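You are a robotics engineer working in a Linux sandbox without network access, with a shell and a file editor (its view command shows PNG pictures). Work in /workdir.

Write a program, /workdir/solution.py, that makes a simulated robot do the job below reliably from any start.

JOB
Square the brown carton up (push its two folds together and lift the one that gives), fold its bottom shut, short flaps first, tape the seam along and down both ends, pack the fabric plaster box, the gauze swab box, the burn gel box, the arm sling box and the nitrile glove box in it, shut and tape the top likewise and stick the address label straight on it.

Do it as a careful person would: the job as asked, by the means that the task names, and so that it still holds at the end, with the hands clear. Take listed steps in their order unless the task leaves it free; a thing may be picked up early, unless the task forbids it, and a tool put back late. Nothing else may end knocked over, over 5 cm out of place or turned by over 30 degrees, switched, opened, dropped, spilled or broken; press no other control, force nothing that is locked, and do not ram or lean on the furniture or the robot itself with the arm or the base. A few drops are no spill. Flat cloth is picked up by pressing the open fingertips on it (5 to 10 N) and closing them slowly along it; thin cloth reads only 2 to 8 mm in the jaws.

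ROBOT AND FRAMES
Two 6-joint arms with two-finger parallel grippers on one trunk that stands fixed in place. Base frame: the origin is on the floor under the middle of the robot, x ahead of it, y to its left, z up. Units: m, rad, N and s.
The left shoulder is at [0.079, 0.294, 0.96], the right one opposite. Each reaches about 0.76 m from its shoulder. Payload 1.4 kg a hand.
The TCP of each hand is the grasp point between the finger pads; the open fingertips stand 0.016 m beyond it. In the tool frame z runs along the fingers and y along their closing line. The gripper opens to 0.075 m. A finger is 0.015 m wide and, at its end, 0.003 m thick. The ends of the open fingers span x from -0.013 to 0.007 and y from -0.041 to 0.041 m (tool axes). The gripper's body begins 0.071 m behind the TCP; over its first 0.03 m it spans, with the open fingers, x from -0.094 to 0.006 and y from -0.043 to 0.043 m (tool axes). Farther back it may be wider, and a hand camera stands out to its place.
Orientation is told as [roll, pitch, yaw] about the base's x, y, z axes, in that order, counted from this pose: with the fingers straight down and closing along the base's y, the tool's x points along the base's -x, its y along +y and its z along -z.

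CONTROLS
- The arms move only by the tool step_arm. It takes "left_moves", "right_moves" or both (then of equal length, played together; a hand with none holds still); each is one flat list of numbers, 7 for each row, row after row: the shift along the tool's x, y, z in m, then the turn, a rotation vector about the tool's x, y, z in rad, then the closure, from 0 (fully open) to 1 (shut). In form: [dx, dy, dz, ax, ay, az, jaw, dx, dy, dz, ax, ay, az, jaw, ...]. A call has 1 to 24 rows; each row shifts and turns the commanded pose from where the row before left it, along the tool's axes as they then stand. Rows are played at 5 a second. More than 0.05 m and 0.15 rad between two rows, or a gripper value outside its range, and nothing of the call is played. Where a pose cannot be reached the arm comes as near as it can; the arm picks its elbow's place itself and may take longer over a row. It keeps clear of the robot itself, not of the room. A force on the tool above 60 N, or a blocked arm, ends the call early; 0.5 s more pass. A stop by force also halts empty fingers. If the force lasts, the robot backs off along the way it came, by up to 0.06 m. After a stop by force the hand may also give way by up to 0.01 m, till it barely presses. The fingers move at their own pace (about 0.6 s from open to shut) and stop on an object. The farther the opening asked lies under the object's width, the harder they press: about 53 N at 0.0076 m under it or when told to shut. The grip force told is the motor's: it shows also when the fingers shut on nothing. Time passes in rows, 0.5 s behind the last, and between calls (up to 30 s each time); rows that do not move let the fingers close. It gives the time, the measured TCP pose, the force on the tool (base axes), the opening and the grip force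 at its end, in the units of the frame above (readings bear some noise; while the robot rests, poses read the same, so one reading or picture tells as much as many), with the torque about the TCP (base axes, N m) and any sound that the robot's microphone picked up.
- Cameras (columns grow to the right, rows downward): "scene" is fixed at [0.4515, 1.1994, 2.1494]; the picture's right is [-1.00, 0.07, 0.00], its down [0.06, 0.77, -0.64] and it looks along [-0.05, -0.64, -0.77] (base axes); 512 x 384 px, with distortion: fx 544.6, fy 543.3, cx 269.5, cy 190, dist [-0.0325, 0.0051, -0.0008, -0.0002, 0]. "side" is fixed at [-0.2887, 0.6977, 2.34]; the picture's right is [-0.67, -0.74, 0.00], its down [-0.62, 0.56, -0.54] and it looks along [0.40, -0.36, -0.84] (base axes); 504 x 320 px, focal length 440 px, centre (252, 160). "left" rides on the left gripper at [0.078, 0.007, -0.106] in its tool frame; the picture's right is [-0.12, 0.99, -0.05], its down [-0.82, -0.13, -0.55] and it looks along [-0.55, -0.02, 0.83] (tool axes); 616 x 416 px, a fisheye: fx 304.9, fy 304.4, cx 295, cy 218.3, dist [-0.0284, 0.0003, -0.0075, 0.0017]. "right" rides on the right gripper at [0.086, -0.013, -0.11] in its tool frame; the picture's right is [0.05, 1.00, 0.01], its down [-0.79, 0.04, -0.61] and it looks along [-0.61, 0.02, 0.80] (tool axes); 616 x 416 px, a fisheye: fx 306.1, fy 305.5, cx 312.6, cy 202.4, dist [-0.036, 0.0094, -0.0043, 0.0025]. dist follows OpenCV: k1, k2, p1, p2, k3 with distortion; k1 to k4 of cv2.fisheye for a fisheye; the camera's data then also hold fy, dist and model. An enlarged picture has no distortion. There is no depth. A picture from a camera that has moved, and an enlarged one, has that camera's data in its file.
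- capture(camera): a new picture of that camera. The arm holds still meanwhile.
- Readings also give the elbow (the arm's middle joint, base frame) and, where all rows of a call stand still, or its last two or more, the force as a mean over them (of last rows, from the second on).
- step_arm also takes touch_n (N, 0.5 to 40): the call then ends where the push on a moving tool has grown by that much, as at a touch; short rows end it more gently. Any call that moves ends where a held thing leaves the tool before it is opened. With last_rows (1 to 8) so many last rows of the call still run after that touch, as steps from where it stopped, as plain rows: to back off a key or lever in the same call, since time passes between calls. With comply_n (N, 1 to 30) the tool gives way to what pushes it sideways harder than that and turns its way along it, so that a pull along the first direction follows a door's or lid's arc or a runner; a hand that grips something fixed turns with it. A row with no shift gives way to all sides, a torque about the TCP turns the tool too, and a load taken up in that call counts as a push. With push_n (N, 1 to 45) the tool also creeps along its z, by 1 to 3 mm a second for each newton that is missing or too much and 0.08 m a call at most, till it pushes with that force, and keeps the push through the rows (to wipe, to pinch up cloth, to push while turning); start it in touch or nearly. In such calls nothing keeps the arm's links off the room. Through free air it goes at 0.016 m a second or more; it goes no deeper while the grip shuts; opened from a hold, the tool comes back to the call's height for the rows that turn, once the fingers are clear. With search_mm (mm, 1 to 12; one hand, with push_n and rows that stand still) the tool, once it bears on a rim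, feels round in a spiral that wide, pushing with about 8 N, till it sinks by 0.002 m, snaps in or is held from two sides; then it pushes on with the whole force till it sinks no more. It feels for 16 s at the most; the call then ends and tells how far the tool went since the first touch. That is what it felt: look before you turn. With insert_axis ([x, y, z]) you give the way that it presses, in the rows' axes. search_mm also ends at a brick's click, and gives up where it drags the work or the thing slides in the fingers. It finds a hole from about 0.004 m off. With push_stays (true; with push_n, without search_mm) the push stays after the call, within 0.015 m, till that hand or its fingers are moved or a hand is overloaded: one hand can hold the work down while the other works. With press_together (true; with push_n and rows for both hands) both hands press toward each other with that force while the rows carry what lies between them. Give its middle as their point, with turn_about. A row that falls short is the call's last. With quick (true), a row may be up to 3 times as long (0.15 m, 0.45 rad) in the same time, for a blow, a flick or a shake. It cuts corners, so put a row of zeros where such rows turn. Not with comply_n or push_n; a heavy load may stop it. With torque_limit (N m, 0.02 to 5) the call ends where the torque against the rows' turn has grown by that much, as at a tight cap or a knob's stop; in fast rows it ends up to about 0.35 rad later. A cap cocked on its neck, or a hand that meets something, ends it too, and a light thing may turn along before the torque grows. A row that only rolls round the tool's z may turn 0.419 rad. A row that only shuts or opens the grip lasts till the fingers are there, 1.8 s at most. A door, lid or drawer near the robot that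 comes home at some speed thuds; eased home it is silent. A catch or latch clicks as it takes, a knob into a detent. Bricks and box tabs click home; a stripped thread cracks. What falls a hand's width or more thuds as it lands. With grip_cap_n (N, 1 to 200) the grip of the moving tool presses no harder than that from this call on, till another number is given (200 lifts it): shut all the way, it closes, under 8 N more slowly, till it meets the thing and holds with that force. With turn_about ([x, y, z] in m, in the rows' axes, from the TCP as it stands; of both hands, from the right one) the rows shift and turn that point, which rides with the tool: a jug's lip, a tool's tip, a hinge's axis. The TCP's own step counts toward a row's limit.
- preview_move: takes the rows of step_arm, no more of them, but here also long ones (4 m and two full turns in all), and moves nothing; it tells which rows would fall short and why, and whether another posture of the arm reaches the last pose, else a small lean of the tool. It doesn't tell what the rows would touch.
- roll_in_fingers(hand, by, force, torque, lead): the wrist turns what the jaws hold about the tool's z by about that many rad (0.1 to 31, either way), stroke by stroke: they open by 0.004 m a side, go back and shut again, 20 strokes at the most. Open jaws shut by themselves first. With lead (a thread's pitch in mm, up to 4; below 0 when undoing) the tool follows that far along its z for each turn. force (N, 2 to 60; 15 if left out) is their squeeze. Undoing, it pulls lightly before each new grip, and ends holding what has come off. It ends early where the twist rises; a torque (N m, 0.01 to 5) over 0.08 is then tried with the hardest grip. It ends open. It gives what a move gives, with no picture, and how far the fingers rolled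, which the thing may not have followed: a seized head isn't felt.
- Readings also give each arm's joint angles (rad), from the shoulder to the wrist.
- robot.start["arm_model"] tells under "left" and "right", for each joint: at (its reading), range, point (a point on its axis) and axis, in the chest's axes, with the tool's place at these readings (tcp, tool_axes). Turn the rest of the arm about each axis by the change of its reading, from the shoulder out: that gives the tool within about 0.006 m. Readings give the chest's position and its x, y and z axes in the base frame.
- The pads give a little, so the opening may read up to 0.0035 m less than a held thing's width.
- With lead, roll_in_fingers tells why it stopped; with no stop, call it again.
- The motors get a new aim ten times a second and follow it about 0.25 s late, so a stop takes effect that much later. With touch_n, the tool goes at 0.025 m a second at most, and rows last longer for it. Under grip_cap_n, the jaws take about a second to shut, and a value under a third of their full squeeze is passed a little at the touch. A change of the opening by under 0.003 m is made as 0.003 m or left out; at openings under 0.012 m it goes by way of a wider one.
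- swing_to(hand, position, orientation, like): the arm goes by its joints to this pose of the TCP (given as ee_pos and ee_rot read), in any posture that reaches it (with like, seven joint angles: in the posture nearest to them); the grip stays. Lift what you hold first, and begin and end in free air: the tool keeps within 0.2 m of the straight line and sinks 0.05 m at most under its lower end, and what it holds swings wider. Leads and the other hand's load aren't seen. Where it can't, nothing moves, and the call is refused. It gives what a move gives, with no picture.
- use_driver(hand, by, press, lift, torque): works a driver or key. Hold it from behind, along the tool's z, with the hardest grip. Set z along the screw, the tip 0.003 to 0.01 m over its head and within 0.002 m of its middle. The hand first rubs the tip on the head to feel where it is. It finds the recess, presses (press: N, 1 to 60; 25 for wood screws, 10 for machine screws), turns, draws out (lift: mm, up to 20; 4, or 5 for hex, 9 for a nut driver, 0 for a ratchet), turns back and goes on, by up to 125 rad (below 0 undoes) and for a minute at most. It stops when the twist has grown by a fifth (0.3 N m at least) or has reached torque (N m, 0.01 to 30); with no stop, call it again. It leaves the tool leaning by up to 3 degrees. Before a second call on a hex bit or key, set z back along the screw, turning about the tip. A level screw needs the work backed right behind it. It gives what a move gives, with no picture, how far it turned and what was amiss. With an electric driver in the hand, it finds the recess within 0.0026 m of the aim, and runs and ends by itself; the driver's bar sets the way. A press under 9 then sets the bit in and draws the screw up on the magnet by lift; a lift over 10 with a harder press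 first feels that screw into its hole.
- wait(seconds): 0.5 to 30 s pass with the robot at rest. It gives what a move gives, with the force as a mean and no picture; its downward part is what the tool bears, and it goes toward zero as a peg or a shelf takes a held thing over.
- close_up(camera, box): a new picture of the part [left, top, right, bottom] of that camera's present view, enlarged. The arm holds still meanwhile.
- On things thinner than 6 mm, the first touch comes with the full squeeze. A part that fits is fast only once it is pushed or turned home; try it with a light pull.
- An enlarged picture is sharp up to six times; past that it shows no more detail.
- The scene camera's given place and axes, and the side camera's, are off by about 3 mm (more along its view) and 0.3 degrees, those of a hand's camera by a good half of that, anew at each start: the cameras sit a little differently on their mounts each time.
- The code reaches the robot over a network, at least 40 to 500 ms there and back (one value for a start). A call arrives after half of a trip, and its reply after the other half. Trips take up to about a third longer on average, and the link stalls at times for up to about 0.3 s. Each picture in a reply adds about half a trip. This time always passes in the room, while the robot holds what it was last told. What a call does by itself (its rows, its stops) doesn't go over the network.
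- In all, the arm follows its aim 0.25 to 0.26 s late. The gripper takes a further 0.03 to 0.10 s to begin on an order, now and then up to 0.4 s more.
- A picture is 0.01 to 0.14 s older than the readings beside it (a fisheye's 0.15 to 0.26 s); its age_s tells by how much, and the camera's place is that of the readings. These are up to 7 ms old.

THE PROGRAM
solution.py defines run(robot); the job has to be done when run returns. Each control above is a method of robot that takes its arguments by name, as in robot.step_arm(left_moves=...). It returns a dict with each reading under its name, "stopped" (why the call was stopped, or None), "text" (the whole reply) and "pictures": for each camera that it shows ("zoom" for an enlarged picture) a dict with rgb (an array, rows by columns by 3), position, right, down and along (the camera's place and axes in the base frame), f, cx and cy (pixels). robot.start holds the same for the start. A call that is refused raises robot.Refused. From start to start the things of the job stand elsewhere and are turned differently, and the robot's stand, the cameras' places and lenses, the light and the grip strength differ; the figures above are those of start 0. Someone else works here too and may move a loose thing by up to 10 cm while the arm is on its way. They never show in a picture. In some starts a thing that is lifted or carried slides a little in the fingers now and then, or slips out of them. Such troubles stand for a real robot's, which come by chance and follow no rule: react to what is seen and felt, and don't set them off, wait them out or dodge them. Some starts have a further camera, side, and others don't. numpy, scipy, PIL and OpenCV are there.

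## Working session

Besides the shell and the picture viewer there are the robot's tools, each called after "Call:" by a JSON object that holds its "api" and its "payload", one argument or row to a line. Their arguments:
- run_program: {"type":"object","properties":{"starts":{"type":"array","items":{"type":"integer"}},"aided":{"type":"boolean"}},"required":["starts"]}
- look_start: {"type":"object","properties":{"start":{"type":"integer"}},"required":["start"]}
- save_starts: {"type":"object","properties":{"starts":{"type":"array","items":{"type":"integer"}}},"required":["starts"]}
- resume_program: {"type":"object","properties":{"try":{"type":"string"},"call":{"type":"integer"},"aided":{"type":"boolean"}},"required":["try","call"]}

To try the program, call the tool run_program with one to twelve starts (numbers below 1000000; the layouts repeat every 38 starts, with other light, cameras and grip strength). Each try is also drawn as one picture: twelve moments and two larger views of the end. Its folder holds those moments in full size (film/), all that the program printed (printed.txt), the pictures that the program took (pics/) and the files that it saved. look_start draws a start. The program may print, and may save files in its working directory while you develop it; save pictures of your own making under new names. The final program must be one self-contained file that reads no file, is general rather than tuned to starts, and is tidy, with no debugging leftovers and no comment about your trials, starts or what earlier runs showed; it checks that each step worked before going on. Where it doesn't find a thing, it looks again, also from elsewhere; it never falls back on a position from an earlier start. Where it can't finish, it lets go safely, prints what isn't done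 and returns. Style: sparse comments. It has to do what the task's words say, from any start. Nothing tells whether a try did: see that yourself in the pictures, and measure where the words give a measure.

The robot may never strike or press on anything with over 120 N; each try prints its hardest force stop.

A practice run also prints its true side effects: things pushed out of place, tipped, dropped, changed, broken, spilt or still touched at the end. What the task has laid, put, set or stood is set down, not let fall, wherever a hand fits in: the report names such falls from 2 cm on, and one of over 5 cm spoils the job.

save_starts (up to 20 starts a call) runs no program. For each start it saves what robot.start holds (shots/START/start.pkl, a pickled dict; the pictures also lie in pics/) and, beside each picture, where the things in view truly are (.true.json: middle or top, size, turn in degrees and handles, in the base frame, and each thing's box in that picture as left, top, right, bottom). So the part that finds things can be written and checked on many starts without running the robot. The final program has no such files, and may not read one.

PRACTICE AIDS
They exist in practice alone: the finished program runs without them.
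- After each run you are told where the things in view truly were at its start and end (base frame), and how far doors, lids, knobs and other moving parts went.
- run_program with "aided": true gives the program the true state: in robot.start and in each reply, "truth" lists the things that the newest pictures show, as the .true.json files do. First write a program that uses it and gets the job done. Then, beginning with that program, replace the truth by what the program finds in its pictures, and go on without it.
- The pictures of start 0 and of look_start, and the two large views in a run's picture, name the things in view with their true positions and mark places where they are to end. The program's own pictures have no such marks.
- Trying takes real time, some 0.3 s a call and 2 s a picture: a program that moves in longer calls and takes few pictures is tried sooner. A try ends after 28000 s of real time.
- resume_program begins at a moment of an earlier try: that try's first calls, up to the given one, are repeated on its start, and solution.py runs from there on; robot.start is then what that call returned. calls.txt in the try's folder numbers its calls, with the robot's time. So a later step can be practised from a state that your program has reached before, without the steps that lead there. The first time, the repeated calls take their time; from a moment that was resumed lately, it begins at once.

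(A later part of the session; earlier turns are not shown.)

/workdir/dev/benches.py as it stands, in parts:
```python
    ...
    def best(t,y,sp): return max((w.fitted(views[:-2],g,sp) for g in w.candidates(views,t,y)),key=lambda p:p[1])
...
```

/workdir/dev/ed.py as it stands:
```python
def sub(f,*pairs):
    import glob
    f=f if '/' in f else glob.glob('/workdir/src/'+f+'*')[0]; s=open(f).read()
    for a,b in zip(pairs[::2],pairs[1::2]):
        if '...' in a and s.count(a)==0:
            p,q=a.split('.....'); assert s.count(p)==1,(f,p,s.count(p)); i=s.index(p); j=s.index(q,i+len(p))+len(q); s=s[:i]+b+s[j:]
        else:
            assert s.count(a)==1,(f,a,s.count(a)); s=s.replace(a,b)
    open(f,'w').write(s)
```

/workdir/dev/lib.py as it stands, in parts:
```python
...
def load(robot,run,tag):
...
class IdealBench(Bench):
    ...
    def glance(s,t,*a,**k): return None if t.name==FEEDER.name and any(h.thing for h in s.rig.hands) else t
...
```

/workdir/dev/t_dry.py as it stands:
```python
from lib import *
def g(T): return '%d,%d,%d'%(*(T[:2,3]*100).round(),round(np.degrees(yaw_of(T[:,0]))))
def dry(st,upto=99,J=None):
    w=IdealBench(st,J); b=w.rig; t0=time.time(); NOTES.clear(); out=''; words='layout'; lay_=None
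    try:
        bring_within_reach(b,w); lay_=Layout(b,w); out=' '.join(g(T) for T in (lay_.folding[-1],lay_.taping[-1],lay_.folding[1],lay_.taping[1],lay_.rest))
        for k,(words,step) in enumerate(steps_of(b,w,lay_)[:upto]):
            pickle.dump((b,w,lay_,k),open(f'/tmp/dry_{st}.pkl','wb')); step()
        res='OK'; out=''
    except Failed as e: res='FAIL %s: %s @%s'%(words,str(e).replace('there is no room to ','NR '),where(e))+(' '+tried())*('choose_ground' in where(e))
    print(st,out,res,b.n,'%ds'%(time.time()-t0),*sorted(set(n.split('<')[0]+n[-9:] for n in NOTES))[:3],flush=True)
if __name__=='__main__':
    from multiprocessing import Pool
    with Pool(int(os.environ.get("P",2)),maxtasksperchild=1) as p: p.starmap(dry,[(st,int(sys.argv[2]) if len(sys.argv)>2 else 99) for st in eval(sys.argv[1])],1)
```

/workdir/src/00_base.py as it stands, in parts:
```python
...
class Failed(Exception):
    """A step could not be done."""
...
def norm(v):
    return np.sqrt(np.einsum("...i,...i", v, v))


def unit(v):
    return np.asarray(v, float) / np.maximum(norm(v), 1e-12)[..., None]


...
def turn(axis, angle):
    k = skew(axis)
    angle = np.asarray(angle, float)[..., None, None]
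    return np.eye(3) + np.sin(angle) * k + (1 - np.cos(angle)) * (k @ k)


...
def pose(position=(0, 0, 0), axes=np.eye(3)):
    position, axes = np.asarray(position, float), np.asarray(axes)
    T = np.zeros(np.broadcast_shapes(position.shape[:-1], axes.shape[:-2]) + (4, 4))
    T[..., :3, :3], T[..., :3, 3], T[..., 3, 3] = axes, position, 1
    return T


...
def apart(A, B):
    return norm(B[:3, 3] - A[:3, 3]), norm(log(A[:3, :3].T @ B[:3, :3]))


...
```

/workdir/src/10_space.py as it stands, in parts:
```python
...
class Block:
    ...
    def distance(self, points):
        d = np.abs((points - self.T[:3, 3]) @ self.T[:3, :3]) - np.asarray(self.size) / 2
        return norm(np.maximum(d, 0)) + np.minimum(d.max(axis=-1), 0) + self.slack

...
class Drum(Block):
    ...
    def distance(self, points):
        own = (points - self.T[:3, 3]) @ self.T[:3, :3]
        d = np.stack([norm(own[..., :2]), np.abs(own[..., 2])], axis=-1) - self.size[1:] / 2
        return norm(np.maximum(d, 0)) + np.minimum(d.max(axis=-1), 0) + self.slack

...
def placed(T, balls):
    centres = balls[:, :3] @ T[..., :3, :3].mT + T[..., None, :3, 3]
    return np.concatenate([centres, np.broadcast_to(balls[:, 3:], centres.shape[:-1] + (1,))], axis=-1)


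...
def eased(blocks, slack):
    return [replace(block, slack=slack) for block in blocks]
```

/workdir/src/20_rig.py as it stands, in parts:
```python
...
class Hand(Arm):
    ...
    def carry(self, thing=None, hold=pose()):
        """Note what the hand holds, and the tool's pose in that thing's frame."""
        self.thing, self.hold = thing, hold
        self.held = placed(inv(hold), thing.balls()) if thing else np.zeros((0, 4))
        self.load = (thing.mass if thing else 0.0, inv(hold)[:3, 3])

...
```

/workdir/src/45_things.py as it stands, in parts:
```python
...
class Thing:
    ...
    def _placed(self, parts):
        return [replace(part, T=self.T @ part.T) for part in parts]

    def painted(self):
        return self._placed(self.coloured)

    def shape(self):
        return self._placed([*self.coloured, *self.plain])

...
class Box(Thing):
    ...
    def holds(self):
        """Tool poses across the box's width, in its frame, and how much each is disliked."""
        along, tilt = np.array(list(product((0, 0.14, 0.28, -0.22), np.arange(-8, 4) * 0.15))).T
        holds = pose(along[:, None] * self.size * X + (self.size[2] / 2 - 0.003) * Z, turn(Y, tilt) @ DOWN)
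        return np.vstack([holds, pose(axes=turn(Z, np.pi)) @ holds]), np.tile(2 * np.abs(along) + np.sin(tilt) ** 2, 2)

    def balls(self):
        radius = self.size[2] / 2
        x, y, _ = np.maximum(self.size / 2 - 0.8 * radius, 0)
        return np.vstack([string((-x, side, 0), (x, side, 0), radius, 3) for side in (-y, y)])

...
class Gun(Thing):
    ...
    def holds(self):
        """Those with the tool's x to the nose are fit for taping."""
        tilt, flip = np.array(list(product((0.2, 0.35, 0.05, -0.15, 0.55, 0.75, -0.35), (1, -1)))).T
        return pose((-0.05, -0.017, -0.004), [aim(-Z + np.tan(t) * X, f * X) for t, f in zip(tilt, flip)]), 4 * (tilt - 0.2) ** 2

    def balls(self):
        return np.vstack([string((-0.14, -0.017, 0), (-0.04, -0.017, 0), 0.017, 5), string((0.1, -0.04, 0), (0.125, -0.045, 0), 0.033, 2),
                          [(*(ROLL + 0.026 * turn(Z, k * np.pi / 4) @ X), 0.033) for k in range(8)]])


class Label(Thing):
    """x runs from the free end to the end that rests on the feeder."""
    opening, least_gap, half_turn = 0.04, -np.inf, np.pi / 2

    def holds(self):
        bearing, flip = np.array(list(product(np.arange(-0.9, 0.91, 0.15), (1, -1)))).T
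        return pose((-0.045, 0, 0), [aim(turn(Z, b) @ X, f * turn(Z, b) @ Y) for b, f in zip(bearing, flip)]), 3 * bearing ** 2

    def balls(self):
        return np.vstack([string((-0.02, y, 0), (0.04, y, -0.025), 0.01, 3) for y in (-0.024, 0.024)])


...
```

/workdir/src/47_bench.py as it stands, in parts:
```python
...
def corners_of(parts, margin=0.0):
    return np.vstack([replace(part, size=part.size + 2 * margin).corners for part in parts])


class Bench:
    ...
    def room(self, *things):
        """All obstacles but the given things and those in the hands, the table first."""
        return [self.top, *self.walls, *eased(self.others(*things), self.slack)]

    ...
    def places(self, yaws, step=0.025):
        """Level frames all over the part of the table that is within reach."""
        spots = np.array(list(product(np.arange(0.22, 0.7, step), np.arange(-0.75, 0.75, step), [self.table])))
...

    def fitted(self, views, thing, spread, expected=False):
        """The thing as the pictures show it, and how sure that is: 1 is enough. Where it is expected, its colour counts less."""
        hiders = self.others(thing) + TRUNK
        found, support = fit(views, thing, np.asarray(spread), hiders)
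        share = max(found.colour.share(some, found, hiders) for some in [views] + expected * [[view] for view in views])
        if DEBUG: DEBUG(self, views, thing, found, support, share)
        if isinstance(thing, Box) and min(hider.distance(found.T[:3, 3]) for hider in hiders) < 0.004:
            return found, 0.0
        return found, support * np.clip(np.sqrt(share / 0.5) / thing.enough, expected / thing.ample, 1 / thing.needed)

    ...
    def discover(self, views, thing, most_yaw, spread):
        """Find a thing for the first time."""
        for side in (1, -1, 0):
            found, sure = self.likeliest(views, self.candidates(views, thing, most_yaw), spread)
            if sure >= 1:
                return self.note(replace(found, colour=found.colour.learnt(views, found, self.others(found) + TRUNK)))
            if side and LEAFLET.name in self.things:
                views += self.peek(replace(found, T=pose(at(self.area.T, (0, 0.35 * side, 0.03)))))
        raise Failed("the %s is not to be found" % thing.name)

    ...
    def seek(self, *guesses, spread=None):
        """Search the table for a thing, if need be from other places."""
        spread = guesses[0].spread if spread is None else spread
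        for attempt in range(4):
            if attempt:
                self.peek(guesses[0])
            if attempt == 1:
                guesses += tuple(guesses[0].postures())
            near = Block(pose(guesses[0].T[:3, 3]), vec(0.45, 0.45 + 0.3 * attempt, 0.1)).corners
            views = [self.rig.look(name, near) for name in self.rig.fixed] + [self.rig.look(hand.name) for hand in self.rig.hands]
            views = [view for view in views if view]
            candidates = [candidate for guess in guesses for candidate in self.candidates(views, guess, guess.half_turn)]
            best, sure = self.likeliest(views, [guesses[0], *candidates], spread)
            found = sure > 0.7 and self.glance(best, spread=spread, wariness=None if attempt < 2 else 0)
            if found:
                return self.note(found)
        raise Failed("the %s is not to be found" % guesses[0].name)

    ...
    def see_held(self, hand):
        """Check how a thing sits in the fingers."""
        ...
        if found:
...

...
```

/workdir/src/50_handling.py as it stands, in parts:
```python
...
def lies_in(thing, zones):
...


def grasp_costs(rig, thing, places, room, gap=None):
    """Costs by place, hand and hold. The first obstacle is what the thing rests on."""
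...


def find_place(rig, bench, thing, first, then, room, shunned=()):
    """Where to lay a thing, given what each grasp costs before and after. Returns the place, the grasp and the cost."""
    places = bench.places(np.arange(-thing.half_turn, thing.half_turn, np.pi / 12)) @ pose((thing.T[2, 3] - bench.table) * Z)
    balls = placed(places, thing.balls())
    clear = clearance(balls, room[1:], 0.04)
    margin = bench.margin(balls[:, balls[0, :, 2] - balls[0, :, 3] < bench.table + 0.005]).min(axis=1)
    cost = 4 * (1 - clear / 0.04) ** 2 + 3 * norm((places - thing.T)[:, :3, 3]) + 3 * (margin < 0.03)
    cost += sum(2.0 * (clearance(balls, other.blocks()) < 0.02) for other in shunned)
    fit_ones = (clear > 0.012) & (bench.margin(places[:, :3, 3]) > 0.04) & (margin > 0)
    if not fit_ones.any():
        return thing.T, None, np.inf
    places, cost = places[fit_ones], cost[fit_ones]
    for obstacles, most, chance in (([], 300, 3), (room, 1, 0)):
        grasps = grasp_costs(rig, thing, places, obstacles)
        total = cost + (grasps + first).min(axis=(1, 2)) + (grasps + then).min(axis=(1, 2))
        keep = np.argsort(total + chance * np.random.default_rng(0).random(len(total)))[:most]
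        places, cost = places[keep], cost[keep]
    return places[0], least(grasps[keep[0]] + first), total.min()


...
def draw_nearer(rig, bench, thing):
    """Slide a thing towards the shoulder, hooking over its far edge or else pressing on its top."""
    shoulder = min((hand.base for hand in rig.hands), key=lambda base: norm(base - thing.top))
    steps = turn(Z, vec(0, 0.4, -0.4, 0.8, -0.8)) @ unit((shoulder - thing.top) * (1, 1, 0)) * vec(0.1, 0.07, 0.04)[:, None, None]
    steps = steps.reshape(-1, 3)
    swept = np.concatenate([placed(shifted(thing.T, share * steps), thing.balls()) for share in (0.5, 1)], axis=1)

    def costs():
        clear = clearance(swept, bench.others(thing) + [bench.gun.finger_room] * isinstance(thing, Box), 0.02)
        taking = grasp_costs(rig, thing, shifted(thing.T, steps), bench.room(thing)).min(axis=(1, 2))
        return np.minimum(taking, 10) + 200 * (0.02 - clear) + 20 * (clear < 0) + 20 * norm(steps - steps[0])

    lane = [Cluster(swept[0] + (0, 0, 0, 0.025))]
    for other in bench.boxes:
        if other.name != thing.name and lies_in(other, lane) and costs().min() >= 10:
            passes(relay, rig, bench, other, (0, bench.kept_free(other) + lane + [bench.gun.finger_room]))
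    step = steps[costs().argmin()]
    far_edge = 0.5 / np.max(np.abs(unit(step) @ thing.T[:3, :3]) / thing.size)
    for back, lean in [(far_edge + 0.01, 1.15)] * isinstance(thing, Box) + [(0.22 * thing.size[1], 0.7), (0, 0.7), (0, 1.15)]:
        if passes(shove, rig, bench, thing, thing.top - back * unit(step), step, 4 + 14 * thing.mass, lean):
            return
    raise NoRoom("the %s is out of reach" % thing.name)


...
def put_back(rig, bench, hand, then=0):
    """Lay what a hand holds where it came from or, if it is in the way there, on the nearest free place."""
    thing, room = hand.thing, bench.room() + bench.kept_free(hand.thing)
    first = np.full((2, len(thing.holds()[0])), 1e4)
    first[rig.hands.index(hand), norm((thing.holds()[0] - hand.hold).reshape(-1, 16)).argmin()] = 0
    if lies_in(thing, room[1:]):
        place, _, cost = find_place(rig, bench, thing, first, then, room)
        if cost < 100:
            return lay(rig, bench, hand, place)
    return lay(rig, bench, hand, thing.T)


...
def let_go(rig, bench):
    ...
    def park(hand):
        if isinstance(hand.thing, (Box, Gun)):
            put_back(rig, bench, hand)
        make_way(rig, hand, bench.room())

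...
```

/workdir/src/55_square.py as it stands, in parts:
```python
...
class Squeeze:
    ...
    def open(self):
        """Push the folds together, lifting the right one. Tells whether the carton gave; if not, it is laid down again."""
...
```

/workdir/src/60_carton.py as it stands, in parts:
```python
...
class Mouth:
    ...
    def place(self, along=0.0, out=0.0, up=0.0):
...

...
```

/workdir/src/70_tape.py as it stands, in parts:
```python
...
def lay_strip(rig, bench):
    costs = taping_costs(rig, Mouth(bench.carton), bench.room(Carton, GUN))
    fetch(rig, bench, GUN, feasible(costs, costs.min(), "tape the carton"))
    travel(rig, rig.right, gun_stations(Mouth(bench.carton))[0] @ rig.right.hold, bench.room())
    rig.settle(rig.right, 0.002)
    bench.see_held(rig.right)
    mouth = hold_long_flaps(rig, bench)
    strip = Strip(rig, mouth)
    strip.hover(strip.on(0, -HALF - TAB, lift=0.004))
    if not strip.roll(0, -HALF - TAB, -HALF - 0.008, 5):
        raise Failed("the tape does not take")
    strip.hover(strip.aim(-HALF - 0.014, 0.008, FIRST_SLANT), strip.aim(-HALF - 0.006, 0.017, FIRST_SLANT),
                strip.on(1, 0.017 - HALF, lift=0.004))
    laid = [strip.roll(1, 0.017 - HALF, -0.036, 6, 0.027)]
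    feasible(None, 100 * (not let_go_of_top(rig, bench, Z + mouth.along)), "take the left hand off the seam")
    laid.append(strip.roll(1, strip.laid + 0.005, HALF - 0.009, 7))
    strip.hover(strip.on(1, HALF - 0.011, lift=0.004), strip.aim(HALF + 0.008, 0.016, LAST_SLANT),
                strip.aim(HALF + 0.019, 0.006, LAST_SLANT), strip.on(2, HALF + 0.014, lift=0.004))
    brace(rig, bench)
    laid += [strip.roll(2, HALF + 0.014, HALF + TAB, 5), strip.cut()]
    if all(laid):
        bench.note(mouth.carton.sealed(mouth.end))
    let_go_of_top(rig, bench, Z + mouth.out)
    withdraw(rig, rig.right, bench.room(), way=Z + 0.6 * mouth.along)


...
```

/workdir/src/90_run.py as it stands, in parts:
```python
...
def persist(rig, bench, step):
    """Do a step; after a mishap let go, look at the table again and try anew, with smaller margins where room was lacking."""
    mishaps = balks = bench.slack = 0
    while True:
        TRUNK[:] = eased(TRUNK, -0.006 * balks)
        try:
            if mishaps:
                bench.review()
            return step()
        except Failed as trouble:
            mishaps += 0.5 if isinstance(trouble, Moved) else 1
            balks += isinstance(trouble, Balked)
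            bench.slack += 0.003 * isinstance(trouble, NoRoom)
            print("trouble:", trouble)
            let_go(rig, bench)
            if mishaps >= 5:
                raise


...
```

```bash
cd /workdir && grep -n "eased" src/65* | cut -c1-170; cat > dev/t2.py <<'E'
from ed import *
sub('10','replace(block, slack=slack) for','replace(block, slack=block.slack + slack) for')
sub('90','eased(TRUNK, -0.006 * balks)','eased(TRUNK, -0.006 * balks - TRUNK[0].slack)')
sub('45','''    opening, least_gap, half_turn = 0.04, -np.inf, np.pi / 2
''','''    opening, least_gap, half_turn = 0.04, -np.inf, np.pi / 2

    def blocks(self):
        """The least touch shifts the label, so it is given a wide berth."""
        return eased(self.painted(), -0.012) + self._placed(self.plain)
''')
sub('47','''            if sure >= 1:
''','''            if sure >= 1 or (sure > 0.7 and self.glance(found)):
''',
'''        if isinstance(thing, Box) and min(hider.distance(found.T[:3, 3]) for hider in hiders) < 0.004:
''','''        if isinstance(thing, Box) and any(hider.distance(found.T[:3, 3]) < 0.004 or hider.distance(corners_of(found.shape())).min() < -0.008
                                          for hider in hiders):
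''',
'''            found = sure > 0.7 and self.glance(best, spread=spread, wariness=None if attempt < 2 else 0)
''','''            wariness = 0.17 if apart(best.T, guesses[0].T)[0] > 0.2 else best.wariness * (attempt < 2)
            found = sure > 0.7 and self.glance(best, spread=spread, wariness=wariness)
''',
'''        """Check how a thing sits in the fingers.""".....hand.hold = inv(found.T) @ hand.T
''','''        """Check how a thing sits in the fingers; a heavy one may have turned between them. Returns by how much."""
        guesses = [replace(hand.thing, T=hand.T @ pose(axes=turn(Y, angle)) @ inv(hand.hold))
                   for angle in sorted(0.2 * np.arange(-4, 5), key=abs)]
        found = self.glance(guesses[0], spread=IN_HAND, wariness=0.35 * bool(hand.thing.mass))
        if not found and hand.thing.mass:
            found = self.glance(*guesses, spread=2.1 * IN_HAND, wariness=0.35)
        if found:
            hand.carry(replace(hand.thing, mass=hand.load[0]), inv(found.T) @ hand.T)
        return apart(found.T, guesses[0].T)[1] if found else 0.0
''')
sub('70','''    bench.see_held(rig.right)
''','''    if bench.see_held(rig.right) > 0.12:
        raise Failed("the tape gun has turned in the fingers")
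''')
sub('50','''    cost += sum(2.0 *''','''    cost += 80 * np.maximum(0.27 - places[:, 0, 3], 0) + sum(2.0 *''',
'''"""Slide a thing towards the shoulder, hooking''','''"""Slide a thing to where it is reached more easily, hooking''',
'''    shoulder = min((hand.base.....    steps = steps.reshape(-1, 3)
''','''    way = min(((hand.base - thing.top) * (1, 1, 0) for hand in rig.hands), key=norm)
    steps = turn(Z, vec(0, 0.4, -0.4, 0.8, -0.8)) @ unit(way if norm(way) > 0.33 else X) * vec(0.1, 0.07, 0.04)[:, None, None]
    steps = steps.reshape(-1, 3)
''',
'''or, if it is in the way there, on the nearest free place."""
''','''or, if that will not do, on the nearest free place."""
    bench.see_held(hand)
''',
'''    if lies_in(thing, room[1:]):
''','''    if lies_in(thing, room[1:]) or np.min(grasp_costs(rig, thing, thing.T, bench.room()) + first) > 100:
''')
E
dev/py t2.py; grep -n "def apart" -A4 src/00*; grep -n "\.mass" src/* | cut -c1-140
```

```text
28:        stations.append((T, [*room, *TRUNK, neighbour, *eased(mouth.folded(fold).blocks(), 0.008)]))
107:def apart(A, B):
108-    return norm(B[:3, 3] - A[:3, 3]), norm(log(A[:3, :3].T @ B[:3, :3]))
109-
110-
111-def between(A, B, share):
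src/20_rig.py:46:        self.load = (thing.mass if thing else 0.0, inv(hold)[:3, 3])
src/47_bench.py:198:        found = self.glance(guesses[0], spread=IN_HAND, wariness=0.35 * bool(hand.thing.mass))
src/47_bench.py:199:        if not found and hand.thing.mass:
src/50_handling.py:50:    gap = rig.grip(hand, 0) if thing.mass else rig.grip_gently(hand, thing.size[1])
src/50_handling.py:57:    if thing.mass:
src/50_handling.py:59:        hand.load = (np.clip(hand.weigh(hand.load[1]), 0.6 * thing.mass, 1.5 * thing.mass), hand.load[1])
src/50_handling.py:83:    rig.grip(hand, min(hand.gap + (0.03 if thing.mass else 0.011), OPEN_WIDTH))
src/50_handling.py:122:        if passes(shove, rig, bench, thing, thing.top - back * unit(step), step, 4 + 14 * thing.mass, lean):
```

```bash
cd /workdir && cat > dev/t2.py <<'E'
from ed import *
sub('47','''            hand.carry(replace(hand.thing, mass=hand.load[0]), inv(found.T) @ hand.T)
''','''            hand.hold, hand.held = inv(found.T) @ hand.T, placed(inv(hand.T) @ found.T, found.balls())
''')
sub('50','''on the nearest free place."""
    bench.see_held(hand)
''','''on the nearest free place."""
''','''            put_back(rig, bench, hand)
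''','''            bench.see_held(hand)
            put_back(rig, bench, hand)
''')
E
dev/py t2.py; cat > dev/t1.py <<'E'
from lib import *
import lib
lib.DEBUG=None
b,w,lay=load(None,'136_start168','7'); out=[]
class H: pass
for log_ in sorted(glob.glob('/workdir/runs/13[1-6]*/log.txt')):
    for l in open(log_):
        if 'tape gu see_held' in l and '0/0 d' not in l:
            views,guesses,spread,others,f=pickle.load(open(log_[:-7]+'fit/%s.pkl'%l.split()[0],'rb'))
            w.others=lambda *a: others; n=[]; w.pictures=lambda *a: n.append(1) or views
            h=H(); h.thing=guesses[0]; h.hold=GUN.holds()[0][0]; h.T=h.thing.T@h.hold
            a=w.see_held(h)
            if a>.07 or len(n)>1: print(log_[14:-8],l.split()[0],l.split()[4][9:],len(n),'%.2f'%a,l[l.index(' ',30):].strip())
            out.append(a)
print(len(out))
E
time dev/py t1.py
```

```text
132_start144 313 194<lay_strip:171 2 0.00 sc 48/4 d 1,-1,2/0 ERR [-3 -1 -1]/5 tilt90
132_start147 404 194<lay:77 1 0.07 scsi 63/80 d 1,4,5/-2(2,-3) ERR [-4 -2  4]/-1 tilt4
132_start151 457 194<lay_strip:171 2 0.03 sc 28/89 d -1,-1,1/0 ERR [ 1 -1  5]/4 tilt90
133_start175 431 194<lay:77 1 0.07 scsi 62/98 d 2,5,-3/-1(-4,2) ERR [-4  1 -1]/0 tilt4
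136_start168 406 194<lay_strip:182 2 0.45 sc 16/54 d -1,-1,1/-1 ERR [-16 -34  -5]/-14 tilt115
141
real	0m8.325s
user	0m8.019s
sys	0m0.214s
```

```bash
cd /workdir
time dev/py t_dry.py '[26,21,15,8,29,19]'
```

```text
26  OK 722 116s
21  OK 672 158s
15  OK 706 69s
8  OK 706 79s
29  OK 808 99s
19  OK 671 84s
real	5m23.450s
user	10m0.814s
sys	0m2.277s
```

```bash
cd /workdir && dev/sol
```

```text
import ok
```

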